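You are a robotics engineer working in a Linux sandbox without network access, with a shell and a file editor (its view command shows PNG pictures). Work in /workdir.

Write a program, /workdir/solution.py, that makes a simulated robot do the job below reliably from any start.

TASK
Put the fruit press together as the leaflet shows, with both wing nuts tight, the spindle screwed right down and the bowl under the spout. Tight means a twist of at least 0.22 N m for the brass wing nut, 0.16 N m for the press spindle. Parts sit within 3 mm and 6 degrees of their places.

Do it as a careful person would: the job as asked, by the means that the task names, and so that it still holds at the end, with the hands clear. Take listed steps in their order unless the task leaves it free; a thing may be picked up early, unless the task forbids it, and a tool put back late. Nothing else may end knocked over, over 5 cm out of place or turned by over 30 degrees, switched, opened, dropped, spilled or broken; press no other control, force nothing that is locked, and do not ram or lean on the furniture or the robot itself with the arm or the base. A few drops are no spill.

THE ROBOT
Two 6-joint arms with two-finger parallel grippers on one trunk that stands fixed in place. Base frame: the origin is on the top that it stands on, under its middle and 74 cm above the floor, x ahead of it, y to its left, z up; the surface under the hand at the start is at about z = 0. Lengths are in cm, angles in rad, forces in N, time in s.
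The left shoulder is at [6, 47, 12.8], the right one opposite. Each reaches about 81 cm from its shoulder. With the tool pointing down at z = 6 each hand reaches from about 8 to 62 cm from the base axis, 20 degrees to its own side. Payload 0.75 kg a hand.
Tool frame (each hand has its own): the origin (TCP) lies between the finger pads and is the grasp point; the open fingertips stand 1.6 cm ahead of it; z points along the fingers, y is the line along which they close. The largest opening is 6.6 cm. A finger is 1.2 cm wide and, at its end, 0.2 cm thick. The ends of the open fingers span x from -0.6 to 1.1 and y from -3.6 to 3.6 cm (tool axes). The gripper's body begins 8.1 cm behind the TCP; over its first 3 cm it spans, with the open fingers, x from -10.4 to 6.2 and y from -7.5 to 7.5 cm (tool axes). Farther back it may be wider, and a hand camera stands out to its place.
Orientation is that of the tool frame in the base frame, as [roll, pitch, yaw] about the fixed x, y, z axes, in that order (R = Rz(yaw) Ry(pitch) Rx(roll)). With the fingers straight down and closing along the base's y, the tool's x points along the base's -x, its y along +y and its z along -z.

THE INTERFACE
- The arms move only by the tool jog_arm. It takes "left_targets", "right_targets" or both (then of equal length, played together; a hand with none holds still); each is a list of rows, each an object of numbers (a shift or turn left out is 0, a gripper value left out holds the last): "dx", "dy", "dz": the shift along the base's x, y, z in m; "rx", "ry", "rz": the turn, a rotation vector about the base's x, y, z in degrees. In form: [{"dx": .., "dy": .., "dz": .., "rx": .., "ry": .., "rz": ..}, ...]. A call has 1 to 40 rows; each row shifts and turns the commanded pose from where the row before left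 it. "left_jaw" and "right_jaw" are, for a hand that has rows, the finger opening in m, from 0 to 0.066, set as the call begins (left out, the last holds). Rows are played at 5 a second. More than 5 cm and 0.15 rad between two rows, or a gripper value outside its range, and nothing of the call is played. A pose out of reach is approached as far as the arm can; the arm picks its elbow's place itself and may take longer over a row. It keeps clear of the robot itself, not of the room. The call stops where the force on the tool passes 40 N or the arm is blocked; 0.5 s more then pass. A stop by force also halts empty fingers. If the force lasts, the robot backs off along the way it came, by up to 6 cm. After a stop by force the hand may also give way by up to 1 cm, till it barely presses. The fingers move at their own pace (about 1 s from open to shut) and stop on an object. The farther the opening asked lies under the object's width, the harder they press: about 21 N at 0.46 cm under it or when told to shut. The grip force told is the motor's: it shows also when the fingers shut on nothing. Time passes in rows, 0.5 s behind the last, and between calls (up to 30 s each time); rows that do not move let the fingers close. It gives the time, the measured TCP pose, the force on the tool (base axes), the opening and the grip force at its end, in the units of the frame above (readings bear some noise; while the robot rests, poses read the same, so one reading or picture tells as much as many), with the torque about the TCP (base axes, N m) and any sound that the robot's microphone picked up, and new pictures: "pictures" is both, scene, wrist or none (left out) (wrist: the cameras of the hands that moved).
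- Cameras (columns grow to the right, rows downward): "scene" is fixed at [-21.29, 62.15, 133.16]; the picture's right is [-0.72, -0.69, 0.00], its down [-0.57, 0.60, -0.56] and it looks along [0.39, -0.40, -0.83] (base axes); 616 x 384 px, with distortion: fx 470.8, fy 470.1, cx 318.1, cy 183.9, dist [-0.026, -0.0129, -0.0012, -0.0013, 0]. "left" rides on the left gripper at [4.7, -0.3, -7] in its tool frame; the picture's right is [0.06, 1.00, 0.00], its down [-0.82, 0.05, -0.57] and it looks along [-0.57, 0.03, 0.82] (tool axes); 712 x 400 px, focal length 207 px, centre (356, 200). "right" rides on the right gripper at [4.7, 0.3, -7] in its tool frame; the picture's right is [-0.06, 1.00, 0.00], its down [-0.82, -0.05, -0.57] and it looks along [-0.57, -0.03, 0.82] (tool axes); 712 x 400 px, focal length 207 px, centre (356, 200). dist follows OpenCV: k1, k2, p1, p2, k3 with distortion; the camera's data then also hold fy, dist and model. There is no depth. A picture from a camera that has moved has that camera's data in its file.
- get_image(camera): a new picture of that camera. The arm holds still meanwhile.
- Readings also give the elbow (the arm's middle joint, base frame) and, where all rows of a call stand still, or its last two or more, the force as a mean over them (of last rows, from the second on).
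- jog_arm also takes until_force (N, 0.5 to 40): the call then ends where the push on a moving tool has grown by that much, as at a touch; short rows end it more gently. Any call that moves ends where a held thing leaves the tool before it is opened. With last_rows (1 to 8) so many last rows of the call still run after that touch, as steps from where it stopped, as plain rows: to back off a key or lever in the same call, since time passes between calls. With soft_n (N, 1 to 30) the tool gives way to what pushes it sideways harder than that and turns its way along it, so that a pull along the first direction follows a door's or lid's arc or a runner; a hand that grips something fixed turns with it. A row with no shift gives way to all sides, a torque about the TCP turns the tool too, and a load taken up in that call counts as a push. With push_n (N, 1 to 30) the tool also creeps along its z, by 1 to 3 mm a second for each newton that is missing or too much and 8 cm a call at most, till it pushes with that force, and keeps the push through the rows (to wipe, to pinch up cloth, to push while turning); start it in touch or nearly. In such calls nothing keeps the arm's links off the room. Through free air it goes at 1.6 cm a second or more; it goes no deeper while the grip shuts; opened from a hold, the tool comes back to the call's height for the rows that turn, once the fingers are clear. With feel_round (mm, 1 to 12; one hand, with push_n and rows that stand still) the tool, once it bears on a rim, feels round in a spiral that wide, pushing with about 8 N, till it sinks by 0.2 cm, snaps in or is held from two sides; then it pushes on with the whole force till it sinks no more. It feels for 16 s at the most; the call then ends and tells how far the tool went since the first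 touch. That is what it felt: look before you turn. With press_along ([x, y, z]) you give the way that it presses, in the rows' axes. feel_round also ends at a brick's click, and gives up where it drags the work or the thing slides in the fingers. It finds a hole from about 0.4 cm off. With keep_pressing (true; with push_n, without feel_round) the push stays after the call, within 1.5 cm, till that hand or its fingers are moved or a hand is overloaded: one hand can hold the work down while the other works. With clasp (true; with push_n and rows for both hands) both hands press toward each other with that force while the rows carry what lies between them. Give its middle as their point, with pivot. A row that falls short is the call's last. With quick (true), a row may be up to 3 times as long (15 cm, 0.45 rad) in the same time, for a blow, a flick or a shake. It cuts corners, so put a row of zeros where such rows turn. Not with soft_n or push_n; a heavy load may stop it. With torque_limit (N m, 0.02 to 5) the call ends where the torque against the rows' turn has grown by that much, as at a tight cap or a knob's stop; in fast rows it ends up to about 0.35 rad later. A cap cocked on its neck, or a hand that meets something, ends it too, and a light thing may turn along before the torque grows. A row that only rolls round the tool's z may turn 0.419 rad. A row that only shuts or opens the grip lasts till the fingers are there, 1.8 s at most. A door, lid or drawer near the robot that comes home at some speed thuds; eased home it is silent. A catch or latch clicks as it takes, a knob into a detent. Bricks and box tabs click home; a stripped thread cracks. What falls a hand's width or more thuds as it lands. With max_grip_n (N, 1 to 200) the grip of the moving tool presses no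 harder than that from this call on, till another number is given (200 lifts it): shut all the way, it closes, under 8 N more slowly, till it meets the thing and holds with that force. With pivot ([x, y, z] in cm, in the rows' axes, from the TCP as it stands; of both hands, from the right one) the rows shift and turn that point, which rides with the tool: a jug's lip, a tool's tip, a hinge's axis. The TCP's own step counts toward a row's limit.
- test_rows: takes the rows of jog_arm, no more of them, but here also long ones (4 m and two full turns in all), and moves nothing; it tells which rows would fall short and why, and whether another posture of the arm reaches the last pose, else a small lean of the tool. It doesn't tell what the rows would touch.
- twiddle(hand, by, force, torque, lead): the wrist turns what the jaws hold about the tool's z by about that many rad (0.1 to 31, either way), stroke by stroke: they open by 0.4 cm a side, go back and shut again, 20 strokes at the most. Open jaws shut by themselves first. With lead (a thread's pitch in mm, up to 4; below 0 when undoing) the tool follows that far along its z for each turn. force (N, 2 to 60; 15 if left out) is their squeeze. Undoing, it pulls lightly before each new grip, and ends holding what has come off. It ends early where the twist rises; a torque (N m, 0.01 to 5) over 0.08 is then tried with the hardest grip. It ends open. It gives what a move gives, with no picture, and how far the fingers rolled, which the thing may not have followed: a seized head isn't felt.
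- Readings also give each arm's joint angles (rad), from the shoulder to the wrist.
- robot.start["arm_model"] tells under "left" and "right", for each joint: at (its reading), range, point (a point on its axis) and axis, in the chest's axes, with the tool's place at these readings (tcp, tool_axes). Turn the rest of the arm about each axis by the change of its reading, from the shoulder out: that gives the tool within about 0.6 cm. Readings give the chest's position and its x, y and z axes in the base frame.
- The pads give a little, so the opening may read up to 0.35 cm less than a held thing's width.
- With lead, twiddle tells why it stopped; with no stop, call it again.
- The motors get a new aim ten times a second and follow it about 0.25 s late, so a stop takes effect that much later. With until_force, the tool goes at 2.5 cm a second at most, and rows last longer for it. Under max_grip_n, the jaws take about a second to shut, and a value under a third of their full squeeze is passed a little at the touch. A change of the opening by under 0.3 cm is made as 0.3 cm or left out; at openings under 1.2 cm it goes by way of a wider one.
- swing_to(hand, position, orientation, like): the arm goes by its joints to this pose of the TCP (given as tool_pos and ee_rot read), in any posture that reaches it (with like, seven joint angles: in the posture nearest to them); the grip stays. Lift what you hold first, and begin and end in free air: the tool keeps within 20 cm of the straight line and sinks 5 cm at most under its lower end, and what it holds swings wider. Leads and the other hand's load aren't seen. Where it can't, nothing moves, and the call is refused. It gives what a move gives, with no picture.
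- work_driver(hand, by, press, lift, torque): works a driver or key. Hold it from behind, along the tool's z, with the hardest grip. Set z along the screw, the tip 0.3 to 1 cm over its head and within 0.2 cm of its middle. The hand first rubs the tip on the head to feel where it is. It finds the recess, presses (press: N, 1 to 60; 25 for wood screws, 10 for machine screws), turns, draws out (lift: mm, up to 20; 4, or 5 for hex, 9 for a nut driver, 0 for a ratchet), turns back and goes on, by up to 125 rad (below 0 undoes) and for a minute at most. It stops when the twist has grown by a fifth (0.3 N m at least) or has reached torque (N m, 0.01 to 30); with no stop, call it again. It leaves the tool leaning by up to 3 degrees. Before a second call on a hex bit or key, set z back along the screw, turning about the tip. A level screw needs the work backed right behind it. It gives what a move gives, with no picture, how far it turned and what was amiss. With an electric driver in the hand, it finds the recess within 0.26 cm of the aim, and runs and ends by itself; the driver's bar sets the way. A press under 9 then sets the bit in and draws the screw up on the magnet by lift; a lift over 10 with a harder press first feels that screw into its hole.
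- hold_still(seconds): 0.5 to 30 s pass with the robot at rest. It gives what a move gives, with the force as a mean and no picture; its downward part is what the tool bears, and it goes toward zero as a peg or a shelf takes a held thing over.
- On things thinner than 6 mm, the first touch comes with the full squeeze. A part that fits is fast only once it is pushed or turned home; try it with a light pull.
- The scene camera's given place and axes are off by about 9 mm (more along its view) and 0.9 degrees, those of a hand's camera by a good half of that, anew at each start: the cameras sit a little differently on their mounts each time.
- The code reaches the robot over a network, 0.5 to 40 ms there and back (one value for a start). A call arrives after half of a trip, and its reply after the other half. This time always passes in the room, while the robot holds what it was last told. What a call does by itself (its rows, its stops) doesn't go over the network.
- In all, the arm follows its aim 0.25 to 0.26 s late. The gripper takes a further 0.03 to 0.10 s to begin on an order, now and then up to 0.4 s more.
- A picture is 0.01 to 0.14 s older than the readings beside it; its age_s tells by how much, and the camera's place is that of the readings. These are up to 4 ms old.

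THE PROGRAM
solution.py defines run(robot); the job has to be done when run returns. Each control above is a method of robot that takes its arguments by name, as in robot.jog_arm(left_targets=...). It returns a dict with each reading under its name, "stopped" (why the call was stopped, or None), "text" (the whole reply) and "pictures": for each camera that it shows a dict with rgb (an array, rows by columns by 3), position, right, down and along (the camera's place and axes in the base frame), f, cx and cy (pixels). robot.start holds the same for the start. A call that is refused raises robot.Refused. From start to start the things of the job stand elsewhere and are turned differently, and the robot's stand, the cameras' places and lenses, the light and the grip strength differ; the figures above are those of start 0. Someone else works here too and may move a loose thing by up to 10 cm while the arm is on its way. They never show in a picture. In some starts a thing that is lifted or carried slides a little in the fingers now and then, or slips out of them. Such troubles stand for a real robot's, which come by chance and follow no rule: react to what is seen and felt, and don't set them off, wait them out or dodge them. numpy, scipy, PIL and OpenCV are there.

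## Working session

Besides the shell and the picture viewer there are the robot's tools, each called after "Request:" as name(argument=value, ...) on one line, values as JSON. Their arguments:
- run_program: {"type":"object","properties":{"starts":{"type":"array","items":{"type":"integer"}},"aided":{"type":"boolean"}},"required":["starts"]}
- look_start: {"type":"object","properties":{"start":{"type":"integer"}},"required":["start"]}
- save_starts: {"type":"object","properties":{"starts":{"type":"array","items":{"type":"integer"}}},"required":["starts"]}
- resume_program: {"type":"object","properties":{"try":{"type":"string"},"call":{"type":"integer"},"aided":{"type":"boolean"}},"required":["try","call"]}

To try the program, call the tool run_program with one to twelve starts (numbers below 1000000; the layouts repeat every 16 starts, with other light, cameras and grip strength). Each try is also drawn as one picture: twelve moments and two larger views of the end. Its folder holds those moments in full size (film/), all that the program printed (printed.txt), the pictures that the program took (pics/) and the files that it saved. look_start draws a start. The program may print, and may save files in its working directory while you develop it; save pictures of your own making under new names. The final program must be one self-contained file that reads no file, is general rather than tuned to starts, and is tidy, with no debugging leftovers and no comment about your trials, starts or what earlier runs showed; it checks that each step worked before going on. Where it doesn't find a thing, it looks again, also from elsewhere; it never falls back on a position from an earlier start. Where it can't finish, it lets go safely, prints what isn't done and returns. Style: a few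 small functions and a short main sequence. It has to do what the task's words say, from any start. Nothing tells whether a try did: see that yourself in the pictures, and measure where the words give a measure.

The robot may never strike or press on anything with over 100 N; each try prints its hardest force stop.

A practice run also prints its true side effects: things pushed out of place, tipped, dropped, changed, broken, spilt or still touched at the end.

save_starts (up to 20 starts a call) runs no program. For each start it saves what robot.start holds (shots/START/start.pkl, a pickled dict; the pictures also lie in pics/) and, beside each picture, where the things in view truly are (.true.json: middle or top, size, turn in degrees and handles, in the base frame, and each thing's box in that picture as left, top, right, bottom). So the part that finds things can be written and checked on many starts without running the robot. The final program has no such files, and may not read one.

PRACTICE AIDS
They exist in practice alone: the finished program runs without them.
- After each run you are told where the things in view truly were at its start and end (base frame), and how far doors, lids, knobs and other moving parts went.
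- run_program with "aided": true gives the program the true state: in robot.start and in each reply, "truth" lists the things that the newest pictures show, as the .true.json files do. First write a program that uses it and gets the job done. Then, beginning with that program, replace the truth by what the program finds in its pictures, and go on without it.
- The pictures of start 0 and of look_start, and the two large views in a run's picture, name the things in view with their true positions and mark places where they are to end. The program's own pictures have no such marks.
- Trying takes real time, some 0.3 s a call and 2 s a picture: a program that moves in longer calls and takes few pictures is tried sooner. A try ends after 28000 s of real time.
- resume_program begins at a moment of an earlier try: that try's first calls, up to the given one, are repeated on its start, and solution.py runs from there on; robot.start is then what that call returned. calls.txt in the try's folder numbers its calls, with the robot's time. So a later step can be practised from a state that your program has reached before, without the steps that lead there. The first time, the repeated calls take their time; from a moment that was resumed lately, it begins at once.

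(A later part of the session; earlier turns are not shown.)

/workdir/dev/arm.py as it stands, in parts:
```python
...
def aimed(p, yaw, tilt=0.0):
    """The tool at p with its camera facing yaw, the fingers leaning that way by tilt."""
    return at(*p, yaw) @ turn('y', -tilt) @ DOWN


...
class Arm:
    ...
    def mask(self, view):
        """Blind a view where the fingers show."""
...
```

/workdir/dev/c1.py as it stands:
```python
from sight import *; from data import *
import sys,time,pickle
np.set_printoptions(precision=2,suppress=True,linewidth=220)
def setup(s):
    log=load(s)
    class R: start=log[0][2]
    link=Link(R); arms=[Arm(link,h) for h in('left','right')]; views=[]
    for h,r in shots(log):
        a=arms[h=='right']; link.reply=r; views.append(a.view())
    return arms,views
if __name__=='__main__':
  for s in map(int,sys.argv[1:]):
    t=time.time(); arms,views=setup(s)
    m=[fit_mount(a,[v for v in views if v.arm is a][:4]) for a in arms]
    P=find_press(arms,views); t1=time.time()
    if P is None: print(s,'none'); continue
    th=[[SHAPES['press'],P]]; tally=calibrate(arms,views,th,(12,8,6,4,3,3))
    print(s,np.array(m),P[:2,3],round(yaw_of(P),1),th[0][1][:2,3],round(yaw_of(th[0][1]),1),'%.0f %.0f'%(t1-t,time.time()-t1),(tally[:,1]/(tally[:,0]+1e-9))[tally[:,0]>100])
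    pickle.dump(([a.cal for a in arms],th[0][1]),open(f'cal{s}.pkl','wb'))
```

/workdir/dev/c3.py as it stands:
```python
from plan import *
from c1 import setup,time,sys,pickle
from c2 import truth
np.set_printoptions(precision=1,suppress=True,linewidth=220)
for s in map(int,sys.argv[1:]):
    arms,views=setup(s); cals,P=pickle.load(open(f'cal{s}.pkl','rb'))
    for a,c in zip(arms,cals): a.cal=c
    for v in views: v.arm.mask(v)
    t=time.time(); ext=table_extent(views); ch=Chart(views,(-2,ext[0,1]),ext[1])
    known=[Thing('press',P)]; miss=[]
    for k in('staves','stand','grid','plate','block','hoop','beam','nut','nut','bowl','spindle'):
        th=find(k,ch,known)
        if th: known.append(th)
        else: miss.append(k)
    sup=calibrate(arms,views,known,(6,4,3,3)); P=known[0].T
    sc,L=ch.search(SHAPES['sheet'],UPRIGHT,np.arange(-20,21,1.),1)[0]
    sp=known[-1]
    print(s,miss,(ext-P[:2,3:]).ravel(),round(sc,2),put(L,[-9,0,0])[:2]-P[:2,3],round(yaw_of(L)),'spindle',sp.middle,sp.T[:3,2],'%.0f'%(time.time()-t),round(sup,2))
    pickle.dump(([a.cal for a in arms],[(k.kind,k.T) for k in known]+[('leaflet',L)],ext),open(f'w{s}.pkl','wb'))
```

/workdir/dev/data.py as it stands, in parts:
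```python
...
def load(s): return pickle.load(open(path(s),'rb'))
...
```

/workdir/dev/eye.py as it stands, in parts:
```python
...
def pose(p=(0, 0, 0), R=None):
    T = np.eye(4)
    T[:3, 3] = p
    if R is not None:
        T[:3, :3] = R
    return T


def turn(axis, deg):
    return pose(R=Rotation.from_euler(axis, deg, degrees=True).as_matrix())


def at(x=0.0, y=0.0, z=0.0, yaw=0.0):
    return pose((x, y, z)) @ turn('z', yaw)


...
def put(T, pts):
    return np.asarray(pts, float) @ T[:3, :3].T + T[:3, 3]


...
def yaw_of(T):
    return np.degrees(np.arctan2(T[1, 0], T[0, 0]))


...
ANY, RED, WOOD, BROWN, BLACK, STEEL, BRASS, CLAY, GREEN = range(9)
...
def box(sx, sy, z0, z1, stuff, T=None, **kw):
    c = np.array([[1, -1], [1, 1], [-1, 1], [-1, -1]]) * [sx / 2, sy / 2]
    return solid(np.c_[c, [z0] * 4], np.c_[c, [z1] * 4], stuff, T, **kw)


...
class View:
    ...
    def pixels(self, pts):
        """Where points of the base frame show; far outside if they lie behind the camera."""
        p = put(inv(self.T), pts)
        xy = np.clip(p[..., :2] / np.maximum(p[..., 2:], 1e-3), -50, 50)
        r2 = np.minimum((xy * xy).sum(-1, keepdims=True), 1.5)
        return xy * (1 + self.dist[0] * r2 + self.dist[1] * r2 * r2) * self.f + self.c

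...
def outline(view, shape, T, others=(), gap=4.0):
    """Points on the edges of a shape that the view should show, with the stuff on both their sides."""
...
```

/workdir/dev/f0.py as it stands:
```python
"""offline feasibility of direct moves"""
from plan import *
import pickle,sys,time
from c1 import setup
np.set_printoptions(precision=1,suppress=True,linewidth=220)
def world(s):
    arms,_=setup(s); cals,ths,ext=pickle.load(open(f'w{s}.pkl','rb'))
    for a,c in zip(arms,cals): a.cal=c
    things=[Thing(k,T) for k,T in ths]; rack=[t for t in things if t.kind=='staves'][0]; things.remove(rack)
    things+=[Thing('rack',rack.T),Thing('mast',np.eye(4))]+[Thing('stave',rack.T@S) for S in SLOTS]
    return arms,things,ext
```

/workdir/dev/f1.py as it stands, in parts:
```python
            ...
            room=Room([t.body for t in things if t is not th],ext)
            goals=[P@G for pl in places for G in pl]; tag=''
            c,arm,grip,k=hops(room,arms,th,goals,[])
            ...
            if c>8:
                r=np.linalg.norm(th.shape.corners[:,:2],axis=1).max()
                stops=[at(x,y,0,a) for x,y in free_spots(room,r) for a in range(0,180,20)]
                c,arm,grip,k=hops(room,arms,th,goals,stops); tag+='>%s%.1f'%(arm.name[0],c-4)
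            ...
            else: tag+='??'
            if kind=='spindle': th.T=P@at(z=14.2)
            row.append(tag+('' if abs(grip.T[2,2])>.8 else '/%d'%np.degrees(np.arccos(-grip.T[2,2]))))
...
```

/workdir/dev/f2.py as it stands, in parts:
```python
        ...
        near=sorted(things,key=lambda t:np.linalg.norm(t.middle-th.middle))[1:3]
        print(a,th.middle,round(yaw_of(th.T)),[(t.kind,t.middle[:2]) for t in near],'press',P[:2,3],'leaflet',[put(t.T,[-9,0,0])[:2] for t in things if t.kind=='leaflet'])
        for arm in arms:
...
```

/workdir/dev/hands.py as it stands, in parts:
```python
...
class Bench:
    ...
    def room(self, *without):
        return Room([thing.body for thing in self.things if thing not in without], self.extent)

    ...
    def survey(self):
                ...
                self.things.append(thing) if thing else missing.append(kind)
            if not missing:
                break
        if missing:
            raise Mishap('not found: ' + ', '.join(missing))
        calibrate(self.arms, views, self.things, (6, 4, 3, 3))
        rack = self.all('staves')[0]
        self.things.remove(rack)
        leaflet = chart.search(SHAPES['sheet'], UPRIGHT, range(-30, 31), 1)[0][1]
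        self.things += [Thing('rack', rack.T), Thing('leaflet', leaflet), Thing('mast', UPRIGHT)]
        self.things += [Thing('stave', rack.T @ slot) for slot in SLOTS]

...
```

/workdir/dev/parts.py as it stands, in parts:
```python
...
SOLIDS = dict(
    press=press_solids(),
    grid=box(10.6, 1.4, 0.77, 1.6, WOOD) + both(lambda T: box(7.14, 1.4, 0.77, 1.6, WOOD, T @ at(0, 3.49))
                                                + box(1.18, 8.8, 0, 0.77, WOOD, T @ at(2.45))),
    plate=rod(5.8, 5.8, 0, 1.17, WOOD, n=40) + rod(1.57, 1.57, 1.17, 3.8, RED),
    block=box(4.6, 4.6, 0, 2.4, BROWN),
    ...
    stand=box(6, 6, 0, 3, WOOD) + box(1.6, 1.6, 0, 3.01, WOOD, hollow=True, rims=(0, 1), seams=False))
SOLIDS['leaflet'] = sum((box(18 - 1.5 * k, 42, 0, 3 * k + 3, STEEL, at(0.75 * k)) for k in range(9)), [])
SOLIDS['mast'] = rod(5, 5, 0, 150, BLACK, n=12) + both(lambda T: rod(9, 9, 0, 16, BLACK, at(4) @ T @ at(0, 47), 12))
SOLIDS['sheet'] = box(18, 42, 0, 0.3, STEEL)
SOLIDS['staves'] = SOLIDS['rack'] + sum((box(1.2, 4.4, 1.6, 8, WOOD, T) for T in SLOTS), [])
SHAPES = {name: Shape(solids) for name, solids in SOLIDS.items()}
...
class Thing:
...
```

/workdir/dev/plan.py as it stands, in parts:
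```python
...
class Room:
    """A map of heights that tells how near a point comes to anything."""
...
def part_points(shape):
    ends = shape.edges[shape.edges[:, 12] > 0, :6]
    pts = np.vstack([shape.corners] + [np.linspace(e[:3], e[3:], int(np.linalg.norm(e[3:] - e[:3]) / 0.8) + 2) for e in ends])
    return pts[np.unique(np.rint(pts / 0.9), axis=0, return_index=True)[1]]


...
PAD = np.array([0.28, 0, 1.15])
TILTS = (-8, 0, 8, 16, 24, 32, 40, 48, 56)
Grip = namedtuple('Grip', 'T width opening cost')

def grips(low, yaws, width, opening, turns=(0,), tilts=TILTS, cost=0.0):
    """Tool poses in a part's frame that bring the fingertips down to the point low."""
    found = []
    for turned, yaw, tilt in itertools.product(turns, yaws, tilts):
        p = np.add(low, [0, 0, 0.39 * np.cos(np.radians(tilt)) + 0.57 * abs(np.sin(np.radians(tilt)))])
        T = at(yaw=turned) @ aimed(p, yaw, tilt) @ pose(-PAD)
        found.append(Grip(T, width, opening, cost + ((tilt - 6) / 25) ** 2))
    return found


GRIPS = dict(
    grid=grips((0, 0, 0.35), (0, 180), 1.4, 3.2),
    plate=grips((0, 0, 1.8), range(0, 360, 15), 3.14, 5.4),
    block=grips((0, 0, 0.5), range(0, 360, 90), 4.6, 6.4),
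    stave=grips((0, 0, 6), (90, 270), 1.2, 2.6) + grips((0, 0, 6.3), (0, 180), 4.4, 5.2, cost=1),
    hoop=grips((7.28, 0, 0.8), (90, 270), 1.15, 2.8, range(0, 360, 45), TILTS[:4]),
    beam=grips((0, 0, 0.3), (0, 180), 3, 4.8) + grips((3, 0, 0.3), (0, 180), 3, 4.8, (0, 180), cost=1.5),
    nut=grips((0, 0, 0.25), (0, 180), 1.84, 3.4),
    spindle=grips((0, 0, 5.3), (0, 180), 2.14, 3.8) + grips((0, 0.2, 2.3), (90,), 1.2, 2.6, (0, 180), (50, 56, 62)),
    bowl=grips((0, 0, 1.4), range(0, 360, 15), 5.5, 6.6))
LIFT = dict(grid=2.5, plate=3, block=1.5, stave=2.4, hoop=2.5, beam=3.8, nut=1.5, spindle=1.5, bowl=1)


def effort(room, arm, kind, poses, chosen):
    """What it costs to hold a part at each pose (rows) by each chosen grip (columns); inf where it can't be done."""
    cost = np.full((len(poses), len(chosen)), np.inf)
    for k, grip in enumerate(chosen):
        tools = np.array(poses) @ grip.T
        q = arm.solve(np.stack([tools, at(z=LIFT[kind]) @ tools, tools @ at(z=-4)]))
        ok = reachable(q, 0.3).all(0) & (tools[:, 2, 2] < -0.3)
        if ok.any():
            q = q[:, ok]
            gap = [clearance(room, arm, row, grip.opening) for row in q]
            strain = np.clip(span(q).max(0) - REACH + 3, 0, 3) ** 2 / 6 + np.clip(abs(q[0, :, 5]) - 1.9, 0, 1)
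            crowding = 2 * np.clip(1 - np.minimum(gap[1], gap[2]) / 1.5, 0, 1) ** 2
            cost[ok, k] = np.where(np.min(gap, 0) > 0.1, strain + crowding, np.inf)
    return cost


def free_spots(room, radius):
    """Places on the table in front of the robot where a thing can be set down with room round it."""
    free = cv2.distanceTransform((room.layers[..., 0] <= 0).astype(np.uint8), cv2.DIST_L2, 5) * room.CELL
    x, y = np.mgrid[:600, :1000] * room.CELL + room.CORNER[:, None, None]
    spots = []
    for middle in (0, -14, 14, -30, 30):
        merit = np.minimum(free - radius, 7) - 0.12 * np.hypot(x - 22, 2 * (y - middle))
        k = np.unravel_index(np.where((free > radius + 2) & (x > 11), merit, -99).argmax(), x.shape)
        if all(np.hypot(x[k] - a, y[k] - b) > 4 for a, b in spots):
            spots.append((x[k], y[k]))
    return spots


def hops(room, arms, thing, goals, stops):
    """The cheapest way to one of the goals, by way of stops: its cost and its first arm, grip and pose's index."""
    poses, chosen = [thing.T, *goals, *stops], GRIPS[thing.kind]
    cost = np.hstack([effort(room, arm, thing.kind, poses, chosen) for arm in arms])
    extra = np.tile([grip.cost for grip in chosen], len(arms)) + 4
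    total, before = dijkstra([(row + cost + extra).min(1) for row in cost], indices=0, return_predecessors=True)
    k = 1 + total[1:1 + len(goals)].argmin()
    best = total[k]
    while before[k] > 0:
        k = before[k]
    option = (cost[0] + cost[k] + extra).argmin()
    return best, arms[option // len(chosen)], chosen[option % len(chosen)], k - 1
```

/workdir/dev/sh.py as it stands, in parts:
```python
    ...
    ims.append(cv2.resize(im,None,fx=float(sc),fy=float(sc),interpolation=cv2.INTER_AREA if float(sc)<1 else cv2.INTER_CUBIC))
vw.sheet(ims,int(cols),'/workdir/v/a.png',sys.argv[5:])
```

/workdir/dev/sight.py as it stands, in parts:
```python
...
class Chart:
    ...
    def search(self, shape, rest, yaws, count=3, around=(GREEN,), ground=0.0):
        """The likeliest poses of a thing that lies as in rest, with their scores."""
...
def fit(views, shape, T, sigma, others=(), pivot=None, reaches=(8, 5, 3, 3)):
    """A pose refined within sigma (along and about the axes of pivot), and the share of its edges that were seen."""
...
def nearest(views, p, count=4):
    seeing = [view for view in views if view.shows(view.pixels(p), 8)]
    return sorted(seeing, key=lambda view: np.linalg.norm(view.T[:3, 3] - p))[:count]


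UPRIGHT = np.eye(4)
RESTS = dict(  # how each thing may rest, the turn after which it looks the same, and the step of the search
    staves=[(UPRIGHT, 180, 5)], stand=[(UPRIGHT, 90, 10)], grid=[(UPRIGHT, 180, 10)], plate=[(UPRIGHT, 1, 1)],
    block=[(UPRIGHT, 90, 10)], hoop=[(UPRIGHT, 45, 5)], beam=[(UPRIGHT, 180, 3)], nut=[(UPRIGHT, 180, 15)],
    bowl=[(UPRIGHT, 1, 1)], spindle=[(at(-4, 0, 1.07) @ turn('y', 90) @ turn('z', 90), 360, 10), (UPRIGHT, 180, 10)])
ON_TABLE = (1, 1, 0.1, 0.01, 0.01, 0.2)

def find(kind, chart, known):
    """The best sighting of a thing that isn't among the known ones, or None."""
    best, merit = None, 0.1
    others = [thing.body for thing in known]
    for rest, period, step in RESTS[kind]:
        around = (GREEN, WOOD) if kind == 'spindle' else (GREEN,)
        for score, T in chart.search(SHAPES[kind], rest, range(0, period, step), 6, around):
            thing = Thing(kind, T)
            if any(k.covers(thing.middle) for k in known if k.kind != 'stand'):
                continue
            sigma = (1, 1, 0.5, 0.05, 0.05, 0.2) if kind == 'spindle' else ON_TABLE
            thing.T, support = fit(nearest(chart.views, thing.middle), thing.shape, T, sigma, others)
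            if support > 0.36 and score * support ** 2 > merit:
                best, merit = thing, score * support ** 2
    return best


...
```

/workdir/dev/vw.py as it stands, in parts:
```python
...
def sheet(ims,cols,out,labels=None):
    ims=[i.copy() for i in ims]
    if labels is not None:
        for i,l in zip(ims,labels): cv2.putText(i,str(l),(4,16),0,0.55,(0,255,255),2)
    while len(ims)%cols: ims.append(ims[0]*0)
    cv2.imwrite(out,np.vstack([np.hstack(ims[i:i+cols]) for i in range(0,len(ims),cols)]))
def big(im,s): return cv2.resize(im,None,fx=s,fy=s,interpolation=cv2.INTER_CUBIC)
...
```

```bash
cd /workdir/dev; python - <<'EOF'
s=open('plan.py').read()
a=s.index("GRIPS = dict("); b=s.index("def effort")
s=s[:a]+'''GRIPS = dict(
    grid=grips((0, 0, 0.35), (0, 180), 1.4, 3.2),
    plate=grips((0, 0, 1.8), range(0, 360, 15), 3.14, 5.4),
    block=grips((0, 0, 0.5), range(0, 360, 90), 4.6, 6.4),
    stave=grips((0, 0, 6), (90, 270), 1.2, 2.6) + grips((0, 1.1, 6), (90, 270), 1.2, 2.6, (0, 180), cost=0.7)
    + grips((0, 0, 6.3), (0, 180), 4.4, 5.2, cost=1.5),
    hoop=grips((7.28, 0, 0.8), (90, 270), 1.15, 2.8, range(0, 360, 45), TILTS[:4]),
    beam=grips((0, 0, 0.3), (0, 180), 3, 4.8) + grips((3, 0, 0.3), (0, 180), 3, 4.8, (0, 180), cost=1.5),
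    nut=grips((0, 0, 0.25), (0, 180), 1.84, 3.4),
    spindle=grips((0, 0, 5.3), (0, 180), 2.14, 3.8)
    + [Grip(at(yaw=turned) @ aimed((0, -0.15, z), 90, tilt) @ pose(-PAD), 1.2, 2.5, cost) for turned in (0, 180)
       for tilt, z, cost in ((48, 2.7, 0.3), (56, 3, 0), (64, 3.3, 0.3), (74, 3.5, 1), (86, 3.6, 2), (100, 3.7, 3))],
    bowl=grips((0, 0, 1.4), range(0, 360, 15), 5.5, 6.6))
LIFT = dict(grid=2, plate=2, block=1.5, stave=2, hoop=2, beam=3.3, nut=1.2, spindle=1.5, bowl=0.5)
BACK = 2.8


'''+s[b:]
s=s.replace("tools @ at(z=-4)]))","tools @ at(z=-BACK)]))").replace("(tools[:, 2, 2] < -0.3)","(tools[:, 2, 2] < 0.05)")
a=s.index("def free_spots"); b=s.index("def hops")
s=s[:a]+'''def stopovers(room, shape, rest, yaws):
    """Poses on the table in front of the robot in which a thing can be set down with room round it."""
    free = cv2.distanceTransform((room.layers[..., 0] <= 0).astype(np.uint8), cv2.DIST_L2, 5) * room.CELL
    spots, pts, found = np.mgrid[12:50:1.5, -39:40:1.5].reshape(2, -1).T, part_points(shape), []
    for yaw in yaws:
        i, j = np.rint((spots[:, None] + put(at(yaw=yaw) @ rest, pts)[:, :2] - room.CORNER) / room.CELL).astype(int).T
        gap = free[i, j].min(0)
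        merit = [np.minimum(gap, 7) - 0.12 * np.hypot(*((spots - (22, y)) * (1, 2)).T) for y in (0, -15, 15, -30, 30)]
        best = {np.where(gap > 1.5, m, -99).argmax() for m in merit}
        found += [at(*spots[k], 0, yaw) @ rest for k in best if gap[k] > 1.5]
    return found


'''+s[b:]
open('plan.py','w').write(s)
s=open('sight.py').read()
s=s.replace("ON_TABLE = (1, 1, 0.1, 0.01, 0.01, 0.2)","ON_TABLE = (1, 1, 0.001, 0.0001, 0.0001, 0.2)")
s=s.replace("at(-4, 0, 1.07) @ turn('y', 90) @ turn('z', 90)","at(-4, 0, 0.6) @ turn('y', 84.7) @ turn('z', 90)").replace("(1, 1, 0.5, 0.05, 0.05, 0.2) if kind == 'spindle'","(1, 1, 0.001, 0.03, 0.03, 0.2) if kind == 'spindle'")
open('sight.py','w').write(s)
s=open('f1.py').read()
s=s.replace("""r=np.linalg.norm(th.shape.corners[:,:2],axis=1).max()
                stops=[at(x,y,0,a) for x,y in free_spots(room,r) for a in range(0,180,20)]""","""stops=[T for rest,period,step in RESTS.get(kind,[(UPRIGHT,180,1)])[:1] for T in stopovers(room,th.shape,rest,range(0,max(period,15),15))]""")
s=s.replace("goals=[P@G for","goals=[P@at(z=.5*(kind=='hoop'))@G for")
s=s.replace("if kind=='spindle': th.T=P@at(z=14.2)","if kind=='spindle': th.T=P@at(z=14.2)")
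open('f1.py','w').write(s)
EOF
(python c3.py 0 1 2 3 4 5 6 7 > o1 2>&1 & python c3.py 8 9 10 11 12 13 14 15 > o2 2>&1; wait); cat o1 o2;  (python f1.py 0 1 2 3 4 5 6 7 > o1 2>&1 & python f1.py 8 9 10 11 12 13 14 15 > o2 2>&1; wait); cat o1 o2
```

```text
0 [] [-47.8  38.  -66.4  66.8] 0.4 [ 15.7 -35.7] 1 spindle [ 44.9 -63.5   0.9] [1.  0.2 0.1] 23 0.67
1 [] [-48.2  35.8 -66.2  66.4] 0.51 [ 15.9 -35.9] 0 spindle [ 43.7 -56.9   1. ] [0.5 0.8 0.1] 16 0.66
2 [] [-47.2  35.6 -66.   65.4] 0.47 [ 15.4 -35.2] -1 spindle [ 40.2 -50.2   0.9] [1.  0.  0.1] 16 0.67
3 [] [-46.5  35.1 -66.   66. ] 0.42 [ 15.5 -24.9] 0 spindle [ 50.5 -45.6   1. ] [ 1.  -0.1  0. ] 16 0.65
4 [] [-46.9  35.3 -65.9  66.1] 0.5 [ 15.7 -35.3] 0 spindle [ 25.8 -54.5   1. ] [ 0.8 -0.6  0. ] 20 0.63
5 [] [-46.9  36.5 -66.3  65.7] 0.43 [ 14.8 -36.4] -3 spindle [ 38.7 -44.5   1. ] [-1.  -0.   0.1] 18 0.68
6 [] [-46.6  35.6 -65.7  65.7] 0.48 [ 15.2 -36.6] -2 spindle [ 44.  -40.6   3.6] [-0.  0.  1.] 19 0.67
7 [] [-46.7  35.5 -66.2  65.8] 0.5 [ 15.9 -33.5] 0 spindle [ 42.6 -35.1   3.6] [ 0. -0.  1.] 17 0.68
8 [] [-46.4  35.8 -65.8  65.6] 0.41 [ 15.3 -36.4] 0 spindle [ 45.6 -59.8   1. ] [ 0.1 -1.   0.1] 23 0.65
9 [] [-47.2  35.6 -65.9  65.5] 0.44 [ 15.4 -35. ] -2 spindle [ 49.6 -50.1   1. ] [-0.9  0.4  0.1] 17 0.67
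10 [] [-48.3  35.7 -66.4  66.2] 0.5 [ 15.2 -33. ] -1 spindle [ 29.8 -53.1   3.6] [-0. -0.  1.] 17 0.67
11 [] [-47.5  37.1 -66.3  66.3] 0.49 [ 14.5 -29.4] -4 spindle [ 34.6 -53.    1. ] [-0.7 -0.7  0. ] 15 0.64
12 [] [-46.9  36.5 -66.3  66.3] 0.48 [ 14.2 -34.9] -3 spindle [ 31.7 -46.6   0.9] [-1.   0.   0.1] 19 0.66
13 [] [-43.5  36.9 -66.1  66.5] 0.51 [ 14.9 -35.5] 0 spindle [ 38.6 -50.    1. ] [-0.9  0.5  0.1] 16 0.61
14 [] [-46.4  35.8 -66.2  65.8] 0.49 [ 15.6 -38.9] 2 spindle [ 38.3 -33.2   1. ] [-0.9 -0.5  0.1] 20 0.68
15 [] [-48.7  35.9 -66.   66. ] 0.51 [ 14.8 -34.6] -3 spindle [ 35.5 -34.5   1. ] [1.  0.2 0. ] 16 0.65
0 30s grid linf>l4.5(14,10)r | plate r0.0 | block r0.0 | stave l1.6 l3.7 r2.9/39 linf>l4.2(15,0)r linf>l4.2(15,0)r linf>l4.2(15,0)r linf>l4.4(15,0)r linf>linf | hoop linf>l4.1(12,16)r | beam linf>linf | nut r0.1 r1.2 | spindle r1.1/74 | bowl r0.7
1 18s grid l0.0 | plate r0.0 | block r0.9 | stave l0.1 l0.2 l0.1 l0.2 l0.6 l1.1 l3.8/39 linf>l4.9(12,4)r | hoop l0.0 | beam linf>linf | nut r0.1 r2.9/39 | spindle r0.9/64 | bowl r0.6
2 23s grid l0.0 | plate l0.9 | block r1.2 | stave l0.7 l0.1 l0.1 l0.1 l0.3 l0.4 l0.7 linf>l7.3(16,-18)r | hoop l0.0 | beam linf>linf | nut r0.1 linf>r4.7(15,-16)l | spindle linf>linf | bowl r0.6
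3 17s grid l1.5 | plate r2.2/39 | block l1.9 | stave l1.0 l0.6 l0.1 l0.1 l0.1 l0.4 l1.4 linf>linf | hoop l0.0 | beam linf>linf | nut r2.2 linf>r4.2(15,0)l | spindle r0.0/55 | bowl r0.6
4 20s grid l0.7 | plate r0.2 | block r0.6 | stave l0.4 l0.1 l0.3 l0.6 l1.8 l1.9 linf>l4.6(16,0)r linf>l5.8(16,0)r | hoop l0.0 | beam r1.7 | nut r0.1 linf>r4.1(16,0)l | spindle r0.1/55 | bowl r0.6
5 22s grid l0.7 | plate r0.2 | block r0.6 | stave l0.1 l0.1 l0.3 l0.6 l1.7 l1.9 linf>l4.5(16,0)r linf>l5.9(16,0)r | hoop l0.0 | beam r1.1 | nut r0.1 r3.7/48 | spindle linf>linf | bowl r0.6
6 14s grid l0.0 | plate r2.2/39 | block l3.8/48 | stave l0.1 l0.1 l0.1 l0.1 l0.1 l0.4 l1.5 linf>linf | hoop l0.0 | beam linf>r6.5(16,-16)l | nut r1.3 linf>r4.2(15,2)l | spindle r3.9/48 | bowl l0.6
7 15s grid l0.3 | plate r2.2/39 | block linf>r4.8(15,0)l | stave l0.1 l0.1 l0.1 l0.1 l0.1 l0.4 l1.5 linf>linf | hoop l0.0 | beam linf>linf | nut r0.8 linf>r4.2(16,0)l | spindle r3.7/48 | bowl r0.6
8 34s grid linf>l4.0(14,9)r | plate r0.0 | block r0.1 | stave l1.7 l3.9 linf>l4.1(16,0)r linf>l4.1(16,0)r linf>l4.1(16,0)r linf>l4.4(16,0)r linf>l5.4(16,0)r linf>linf | hoop linf>l4.0(14,15)r | beam r0.1 | nut r0.8 r1.1 | spindle linf>linf | bowl r0.6
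9 20s grid l1.3 | plate r0.2 | block r1.3 | stave l0.6 l0.8 l0.1 l0.6 l1.6 l1.8 linf>l4.5(15,15)r linf>l5.7(15,0)r | hoop l0.0 | beam linf>linf | nut r0.1 r3.7/48 | spindle r0.1/55 | bowl r0.6
10 16s grid l1.0 | plate r0.0 | block r0.1 | stave l0.3 l0.6 l0.8 l0.9 l2.4 l3.5/39 l3.4/39 linf>l4.9(12,-14)r | hoop l0.2 | beam linf>linf | nut r0.4 r2.0 | spindle r0.2 | bowl r1.1
11 16s grid l0.0 | plate r0.4 | block r0.6 | stave l0.6 l0.7 l0.1 l0.1 l0.3 l0.4 l0.9 linf>l7.7(12,-2)r | hoop l0.0 | beam r3.1 | nut r0.5 r4.7>r4.7(12,-2)l | spindle r2.3/86 | bowl r0.6
12 19s grid l0.8 | plate r0.2 | block r0.5 | stave l0.1 l0.9 l0.3 l0.8 l2.0 l2.3 linf>l4.5(16,0)r linf>l5.8(16,0)r | hoop l0.1 | beam r2.0 | nut r0.4 r3.9/48 | spindle linf>linf | bowl r0.6
13 16s grid l0.0 | plate l0.2 | block r0.3 | stave l0.1 l0.1 l0.1 l0.1 l0.1 l0.3 l0.3 linf>l6.9(24,-18)r | hoop l0.0 | beam r1.3 | nut r0.4 r4.0/48 | spindle r0.0/55 | bowl l0.6
14 18s grid l0.1 | plate l0.5 | block linf>r4.3(15,2)l | stave l0.1 l0.1 l0.1 l0.1 l0.1 l0.4 l1.3 linf>linf | hoop l0.0 | beam r4.5>r4.0(22,-8)l | nut r2.2 linf>r4.1(16,0)l | spindle linf>linf | bowl r0.6
15 17s grid l0.0 | plate r0.6 | block r0.6 | stave l0.1 l0.1 l0.1 l0.1 l0.3 l1.0 l1.8 linf>l7.1(15,-16)r | hoop l0.0 | beam r1.3 | nut r0.1 r4.9>r4.6(15,-16)l | spindle linf>linf | bowl r0.6
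```

```bash
cd /workdir/dev; python - <<'EOF'
s=open('parts.py').read()
s=s.replace("""SOLIDS['leaflet'] = sum((box(18 - 1.5 * k, 42, 0, 3 * k + 3, STEEL, at(0.75 * k)) for k in range(9)), [])
""","""SOLIDS['leaflet'] = sum((box(18 - k / 2, 43, 0, k + 1, STEEL, at(9 + k / 4)) for k in range(27)), [])
SOLIDS['page'] = box(0.05, 42, 0, 29.7, STEEL, turn('y', 27))
""").replace("SOLIDS['sheet'] = box(18, 42, 0, 0.3, STEEL)","SOLIDS['sheet'] = box(18, 42, 0, 0.3, STEEL, at(9))")
open('parts.py','w').write(s)
s=open('sight.py').read()
s+='''

def find_leaflet(chart):
    """The pose of the leaflet's foot."""
    T = chart.search(SHAPES['sheet'], UPRIGHT, range(-30, 31, 2), 1)[0][1]
    views = nearest(chart.views, T[:3, 3], 5)
    fits = [fit(views, SHAPES['page'], T @ at(0, y), (1.5, 3, 0.001, 0.0001, 0.03, 0.06), pivot=T @ at(0, y),
                reaches=(20, 12, 6, 3)) for y in range(-12, 13, 4)]
    T = max(fits, key=lambda found: found[1])[0]
    return at(*T[:2, 3], 0, yaw_of(T))
'''
open('sight.py','w').write(s)
s=open('hands.py').read()
s=s.replace("""        leaflet = chart.search(SHAPES['sheet'], UPRIGHT, range(-30, 31), 1)[0][1]
""","").replace("Thing('leaflet', leaflet)","Thing('leaflet', find_leaflet(chart))")
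open('hands.py','w').write(s)
s=open('c3.py').read()
s=s.replace("sc,L=ch.search(SHAPES['sheet'],UPRIGHT,np.arange(-20,21,1.),1)[0]","sc,L=0,find_leaflet(ch)").replace("put(L,[-9,0,0])[:2]","L[:2,3]")
open('c3.py','w').write(s)
EOF
sed -i 's/put(t.T,\[-9,0,0\])\[:2\]/t.T[:2,3]/' f2.py
(python c3.py 0 1 2 3 4 5 6 7 > o1 2>&1 & python c3.py 8 9 10 11 12 13 14 15 > o2 2>&1; wait); cat o1 o2 | cut -d']' -f3,4 | cut -c1-22 | paste - - - -; python f2.py 0,beam 1,beam 2,beam 3,beam 7,beam 9,beam 10,beam 2,spindle 5,spindle 8,spindle 12,spindle 14,spindle 15,spindle | sed 's/array//g; s/, dtype=float32//g; s/np.float64//g'
```

```text
 0 [ 15.8 -35.1] 3 spi	 0 [ 15.5 -34.9] 1 spi	 0 [ 15.  -35.1] 0 spi	 0 [ 15.4 -24.7] 1 spi
 0 [ 15.8 -34.6] 0 spi	 0 [ 14.4 -36. ] -1 sp	 0 [ 14.8 -36.4] 0 spi	 0 [ 15.4 -33.3] 0 spi
 0 [ 15.6 -35.4] 1 spi	 0 [ 15.7 -34.2] 0 spi	 0 [ 15.  -32.4] 1 spi	 0 [ 13.9 -29.2] -2 sp
 0 [ 13.9 -34.4] -1 sp	 0 [ 14.4 -34.3] -1 sp	 0 [ 15.3 -39.1] 4 spi	 0 [ 14.6 -34.6] -1 sp
0,beam [ 51.  -38.3   1.1] 93 [('plate', ([ 39.8, -35.7])), ('leaflet', ([ 65. , -43.9]))] press [40.2 -9.4] leaflet [([ 56. , -44.4])]
    r reach 54 clear 18 both 18 | best reachable: (8, ([0.3, 1.2, 1.2])) | best clear: (8, (46.7), ([ 3., 27., 93.,  7., 58., 85.]))
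1,beam [ 47.7 -30.4   1.1] 93 [('plate', ([ 32.8, -22.9])), ('leaflet', ([ 60.9, -34.3]))] press [36.4  0.6] leaflet [([ 51.9, -34.4])]
    r reach 54 clear 8 both 8 | best reachable: (8, ([0.2, 1.2, 1.2])) | best clear: (0, (45.9), ([ 22.,  26.,  95.,  -2.,  59., 109.]))
2,beam [ 46.2 -29.    1.1] 86 [('stand', ([ 38.7, -45. ])), ('leaflet', ([ 59.4, -30. ]))] press [35.4  5.2] leaflet [([ 50.4, -30. ])]
    r reach 54 clear 11 both 11 | best reachable: (0, ([0.2, 1.2, 1.2])) | best clear: (16, (42.6), ([ 13.,  21., 104.,  21.,  50., -83.]))
3,beam [ 52.  -25.    1.1] 91 [('stand', ([ 41.9, -35.9])), ('plate', ([ 39.9, -12.8]))] press [40.7 10.6] leaflet [([ 56.1, -14. ])]
    r reach 46 clear 13 both 13 | best reachable: (0, ([0.2, 1.2, 1.2])) | best clear: (16, (49.1), ([ 17.,  33.,  85.,  15.,  59., -85.]))
7,beam [ 52.2 -22.2   1.1] 91 [('nut', ([ 42.5, -26. ])), ('plate', ([ 42.6, -15.4]))] press [40.9 10.8] leaflet [([ 56.3, -22.5])]
    r reach 42 clear 6 both 6 | best reachable: (0, ([0.2, 1.2, 1.2])) | best clear: (0, (53.4), ([ 28.,  40.,  71.,  -2.,  70., 117.]))
9,beam [ 51.2 -31.4   1.1] 87 [('nut', ([ 42.9, -36.1])), ('plate', ([ 39. , -24.5]))] press [40.2  0.3] leaflet [([ 55.9, -33.9])]
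    r reach 52 clear 19 both 19 | best reachable: (0, ([0.3, 1.2, 1.5])) | best clear: (24, (46.2), ([  7.,  29.,  94.,  26.,  55., -97.]))
10,beam [ 46.9 -36.6   1.1] 87 [('leaflet', ([ 60.5, -38. ])), ('plate', ([ 29.3, -30.2]))] press [36.5 -5.8] leaflet [([ 51.5, -38.2])]
    r reach 54 clear 18 both 18 | best reachable: (8, ([0.3, 1.2, 1.7])) | best clear: (16, (42.7), ([  1.,  21., 104.,  26.,  56., -97.]))
2,spindle [ 40.2 -50.2   0.9] 92 [('stand', ([ 38.7, -45. ])), ('nut', ([ 30. , -49.1]))] press [35.4  5.2] leaflet [([ 50.4, -30. ])]
    r reach 6 clear 0 both 0 | best reachable: (1, ([-0.6,  0.2,  1.7])) | best clear: None
5,spindle [ 38.7 -44.5   1. ] -90 [('stand', ([ 40.5, -48.8])), ('beam', ([ 49.8, -36.7]))] press [41.1  0.1] leaflet [([ 55.5, -36. ])]
    r reach 8 clear 0 both 0 | best reachable: (86, ([-6.3, -4.8, -6. ])) | best clear: None
8,spindle [ 45.6 -59.8   1. ] 5 [('stand', ([ 41.1, -56.7])), ('nut', ([ 51.6, -67.7]))] press [ 40.6 -10. ] leaflet [([ 56.2, -45.4])]
    r reach 12 clear 0 both 0 | best reachable: (12, ([-1.7, -0.2,  1.5])) | best clear: None
12,spindle [ 31.7 -46.6   0.9] -91 [('stand', ([ 41.1, -47.1])), ('nut', ([ 22. , -45.2]))] press [41.1 -0.5] leaflet [([ 55. , -34.9])]
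    r reach 5 clear 4 both 0 | best reachable: (85, ([-6.5, -5. , -6.2])) | best clear: (19, (21.1), ([   4.,  -13.,  152.,   -6.,   21., -169.]))
14,spindle [ 38.3 -33.2   1. ] -63 [('stand', ([ 41.5, -37.3])), ('beam', ([ 49.2, -25.6]))] press [41.2 10.8] leaflet [([ 56.5, -28.3])]
    r reach 9 clear 0 both 0 | best reachable: (85, ([-6.2, -4.7, -5.9])) | best clear: None
15,spindle [ 35.5 -34.5   1. ] 104 [('stand', ([ 34.9, -39. ])), ('plate', ([ 40. , -20.9]))] press [36.9  4.6] leaflet [([ 51.5, -30. ])]
    r reach 6 clear 0 both 0 | best reachable: (14, ([-2.2, -0.7,  1.5])) | best clear: None
```

```bash
cd /workdir/dev; cat > t11.py <<'EOF'
from f0 import *
import vw
ims=[]
for s in (2,5,8,14,15,0):
    arms,views=setup(s); cals,ths,ext=pickle.load(open(f'w{s}.pkl','rb'))
    for a,c in zip(arms,cals): a.cal=c
    for v in views: v.arm.mask(v)
    sp=[Thing(k,T) for k,T in ths if k=='spindle'][0]; st=[Thing(k,T) for k,T in ths if k=='stand'][0]
    v=nearest(views,sp.middle,1)[0]; c=v.pixels((sp.middle+st.middle)/2).astype(int); S=4
    im=vw.big(np.ascontiguousarray(((np.clip(v.rgb,0,255)[...,::-1]/255.)**.7*255).astype(np.uint8)),S)
    for t,o in((sp,st),(st,sp)):
        L=outline(v,t.shape,t.T,[o.body],gap=2.5)
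        for u,w in (L['uv']+.5)*S-.5: cv2.circle(im,(int(u*4),int(w*4)),4,(255,255,0),-1,cv2.LINE_AA,2)
    im=cv2.copyMakeBorder(im,200,200,200,200,0); ims.append(im[c[1]*S:c[1]*S+400,c[0]*S:c[0]*S+400])
    gap=np.linalg.norm((put(inv(st.T)@sp.T,[[0,0,z] for z in (0,2.5,5,7)])[:,:2]),axis=1); print(s,put(inv(st.T)@sp.T,[[0,0,0],[0,0,6.3],[4.2,0,6.3],[-4.2,0,6.3]]).ravel())
vw.sheet(ims,3,'/workdir/v/a.png',(2,5,8,14,15,0))
EOF
python t11.py
```

```text
2 [-1.7 -5.3  0.6  4.5 -4.8  1.2  4.1 -0.6  1.2  4.9 -9.   1.1]
5 [ 4.7 -0.1  0.7  2.3  5.7  1.2 -1.5  4.1  1.1  6.2  7.3  1.2]
8 [ 0.5 -4.2  0.7 -5.8 -4.8  1.2 -5.4 -9.   1.2 -6.2 -0.6  1.1]
14 [-0.2  5.8  0.7 -5.7  2.7  1.2 -3.6 -1.   1.  -7.7  6.4  1.3]
15 [-2.4  3.9  0.9  3.8  4.7  1.1  3.3  8.9  1.1  4.4  0.5  1.1]
0 [ -0.1  -8.3   0.6   6.1  -7.1   1.2   5.2  -3.    1.2   6.9 -11.2   1.2]
```

View /workdir/v/a.png

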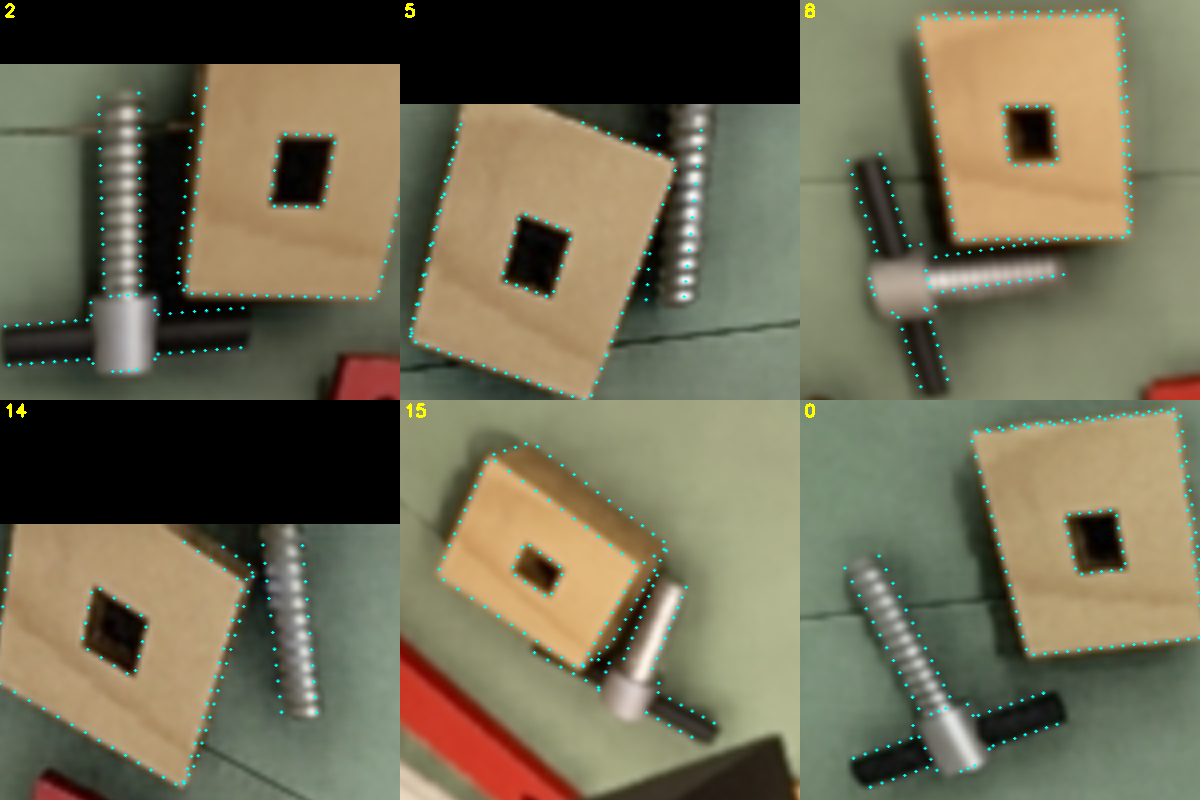

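```bash
cd /workdir/dev; python - <<'EOF'
s=open('plan.py').read()
a=s.index("def grips("); b=s.index("GRIPS = dict(")
s=s[:a]+'''def grips(low, yaws, width, opening, turns=(0,), tilts=TILTS, cost=0.0, rest=UPRIGHT, best=6):
    """Tool poses in a part's frame that bring the fingertips down to the point low, the part lying as in rest."""
    found = []
    for turned, yaw, tilt in itertools.product(turns, yaws, tilts):
        p = np.add(low, [0, 0, 0.39 * np.cos(np.radians(tilt)) + 0.57 * abs(np.sin(np.radians(tilt)))])
        T = at(yaw=turned) @ inv(rest) @ aimed(p, yaw, tilt) @ pose(-PAD)
        found.append(Grip(T, width, opening, cost + ((tilt - best) / 25) ** 2))
    return found


'''+s[b:]
a=s.index("    + [Grip(at(yaw=turned)"); b=s.index("    bowl=grips")
s=s[:a]+'''    + grips((-0.9, 0, 0.22), (180,), 1.2, 2.4, (0, 180), (-8, 0, 10, 20, 28, 36), 0, LYING, 28)
    + grips((-0.9, 0, 0.22), (0,), 1.2, 2.4, (0, 180), (8, 0, -10, -20, -28, -36), 0.5, LYING, -28)
    + sum((grips((2.28, y, 0.5), (90, 270), 1.14, 2.6, (0, 180), (-10, 5, 20), 4, LYING) for y in (-2.2, 2.2)), []),
'''+s[b:]
open('plan.py','w').write(s)
s=open('sight.py').read()
s=s.replace("UPRIGHT = np.eye(4)\n","UPRIGHT, LYING = np.eye(4), at(-4, 0, 0.6) @ turn('y', 84.7) @ turn('z', 90)\n").replace("[(at(-4, 0, 0.6) @ turn('y', 84.7) @ turn('z', 90), 360, 10)","[(LYING, 360, 10)")
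open('sight.py','w').write(s)
EOF
cat > f1.py <<'EOF'
from f0 import *
for s in map(int,sys.argv[1:]):
    arms,things,ext=world(s); P=things[0].T; out=[]; t0=time.time()
    for kind,places in PLACES.items():
        row=[]; todo=[t for t in things if t.kind==kind]
        if kind=='stave':
            def hard(pl):
                room=Room([t.body for t in things if t.kind!='stave']+[(SHAPES[kind],P@o[0]) for o in places if o is not pl],ext)
                return -min((effort(room,a,kind,[P@G for G in pl],GRIPS[kind])+[g.cost for g in GRIPS[kind]]).min() for a in arms)
            places=sorted(places,key=hard)
        for pl in places:
            goals=[P@at(z=.5*(kind=='hoop'))@G for G in pl]
            res=[(hops(Room([t.body for t in things if t is not th],ext),arms,th,goals,[]),th) for th in todo]
            (c,arm,grip,k),th=min(res,key=lambda r:r[0][0]); todo.remove(th)
            room=Room([t.body for t in things if t is not th],ext)
            tag='%s%.1f'%(arm.name[0],c-4)
            if c>8:
                stops=[T for rest,period,step in RESTS.get(kind,[(UPRIGHT,180,1)])[:1] for T in stopovers(room,th.shape,rest,range(0,max(period,15),15))]
                c,arm,grip,k=hops(room,arms,th,goals,stops); tag+='>%s%.1f'%(arm.name[0],c-4)
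                if k>=len(goals):
                    th.T=stops[k-len(goals)]; c,arm,grip,k=hops(room,arms,th,goals,stops); tag+='(%.0f,%.0f)'%tuple(th.T[:2,3])+arm.name[0]
            if k<len(goals): th.T=goals[k]
            else: tag+='??'
            if kind=='spindle': th.T=P@at(z=14.2)
            row.append(tag+('' if abs(grip.T[2,2])>.8 else '/%d'%np.degrees(np.arccos(-grip.T[2,2])))+'W'*(kind=='stave' and grip.width>2))
        out.append(kind+' '+' '.join(row))
    print(s,'%.0fs'%(time.time()-t0),' | '.join(o for o in out if o.split()[0] in('stave','beam','spindle','hoop')).replace('linf',''),flush=True)
EOF
(python f1.py 0 1 2 3 4 5 6 7 > o1 2>&1 & python f1.py 8 9 10 11 12 13 14 15 > o2 2>&1; wait); cat o1 o2
```

```text
0 41s stave >l5.8(15,0)rW r1.8 >l4.5(15,0)r r2.9/39 >l4.2(15,0)r l1.5 >l4.2(15,0)r l7.0>l4.1(15,0)r | hoop >l4.1(12,16)r | beam r0.1 | spindle r0.8/56
1 22s stave l2.6W l0.6 l2.8/39 l0.3 l0.0 l0.1 l0.8 l0.2 | hoop l0.0 | beam r2.5 | spindle r0.7/74
2 25s stave l1.7W l0.7 l0.4 l0.2 l0.1 l0.0 l0.1 l0.0 | hoop l0.0 | beam >r4.6(12,-15)l | spindle r4.0>r4.0/84
3 21s stave l1.7W l1.2 l0.4 l0.1 l0.1 l0.1 l0.1 l0.0 | hoop l0.0 | beam >r4.1(12,-10)l | spindle r0.5/56
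4 23s stave l1.9 l3.0W >l4.9(16,0)r l0.9 l0.1 l0.2 l1.8 l0.1 | hoop l0.0 | beam r1.1 | spindle r0.6/56
5 25s stave l3.2W l1.6 l0.9 >l4.9(16,0)r l0.1 l0.1 l0.3 l1.6 | hoop l0.0 | beam r1.1 | spindle r4.1>r4.1/84
6 21s stave l1.7W l1.5 l0.4 l0.1 l0.1 l0.1 l0.1 l0.0 | hoop l0.0 | beam >r4.9(16,-16)l | spindle r3.9/48
7 23s stave l1.7W l1.3 l0.4 l0.1 l0.1 l0.1 l0.1 l0.1 | hoop l0.0 | beam >r4.2(15,0)l | spindle r3.7/48
8 46s stave >l7.3(15,0)rW r3.5/48 >l4.4(16,0)r >l4.1(16,0)r >l4.1(16,0)r l1.7 >l4.1(16,0)r >l4.0(16,0)r | hoop >l4.0(14,15)r | beam r0.0 | spindle r4.0>r4.0/84
9 24s stave l1.8 l2.9W >l5.4(15,0)r l0.9 l0.1 l0.2 l1.6 l0.1 | hoop l0.0 | beam r2.1 | spindle r0.0/56
10 25s stave l2.4 l1.1 l3.5/39W l0.4 l0.3 l0.8 l3.7/39 >l4.8(12,-15)r | hoop l0.2 | beam r0.1 | spindle r0.1/48
11 26s stave l1.8W l0.9 l0.4 l0.2 l0.1 l0.0 l0.1 l0.1 | hoop l0.0 | beam >r4.3(16,-12)l | spindle r1.2/74
12 24s stave l2.0 l3.5/39W l1.0 >l5.5(15,0)r l0.0 l0.3 l2.0 l0.0 | hoop l0.1 | beam r1.5 | spindle r0.1/64
13 24s stave l1.7W l0.4 l0.2 l0.1 l0.1 l0.0 l0.1 l0.0 | hoop l0.0 | beam r1.3 | spindle r0.0/56
14 26s stave l1.7W l1.3 l0.4 l0.1 l0.1 l0.1 l0.1 l0.0 | hoop l0.0 | beam r4.5>r4.0(22,-8)l | spindle r4.0>r4.0/84
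15 25s stave l2.1W l1.4 l0.4 l0.2 l0.1 l0.1 l0.1 l0.1 | hoop l0.0 | beam r1.2 | spindle r4.0>r4.0/84
```

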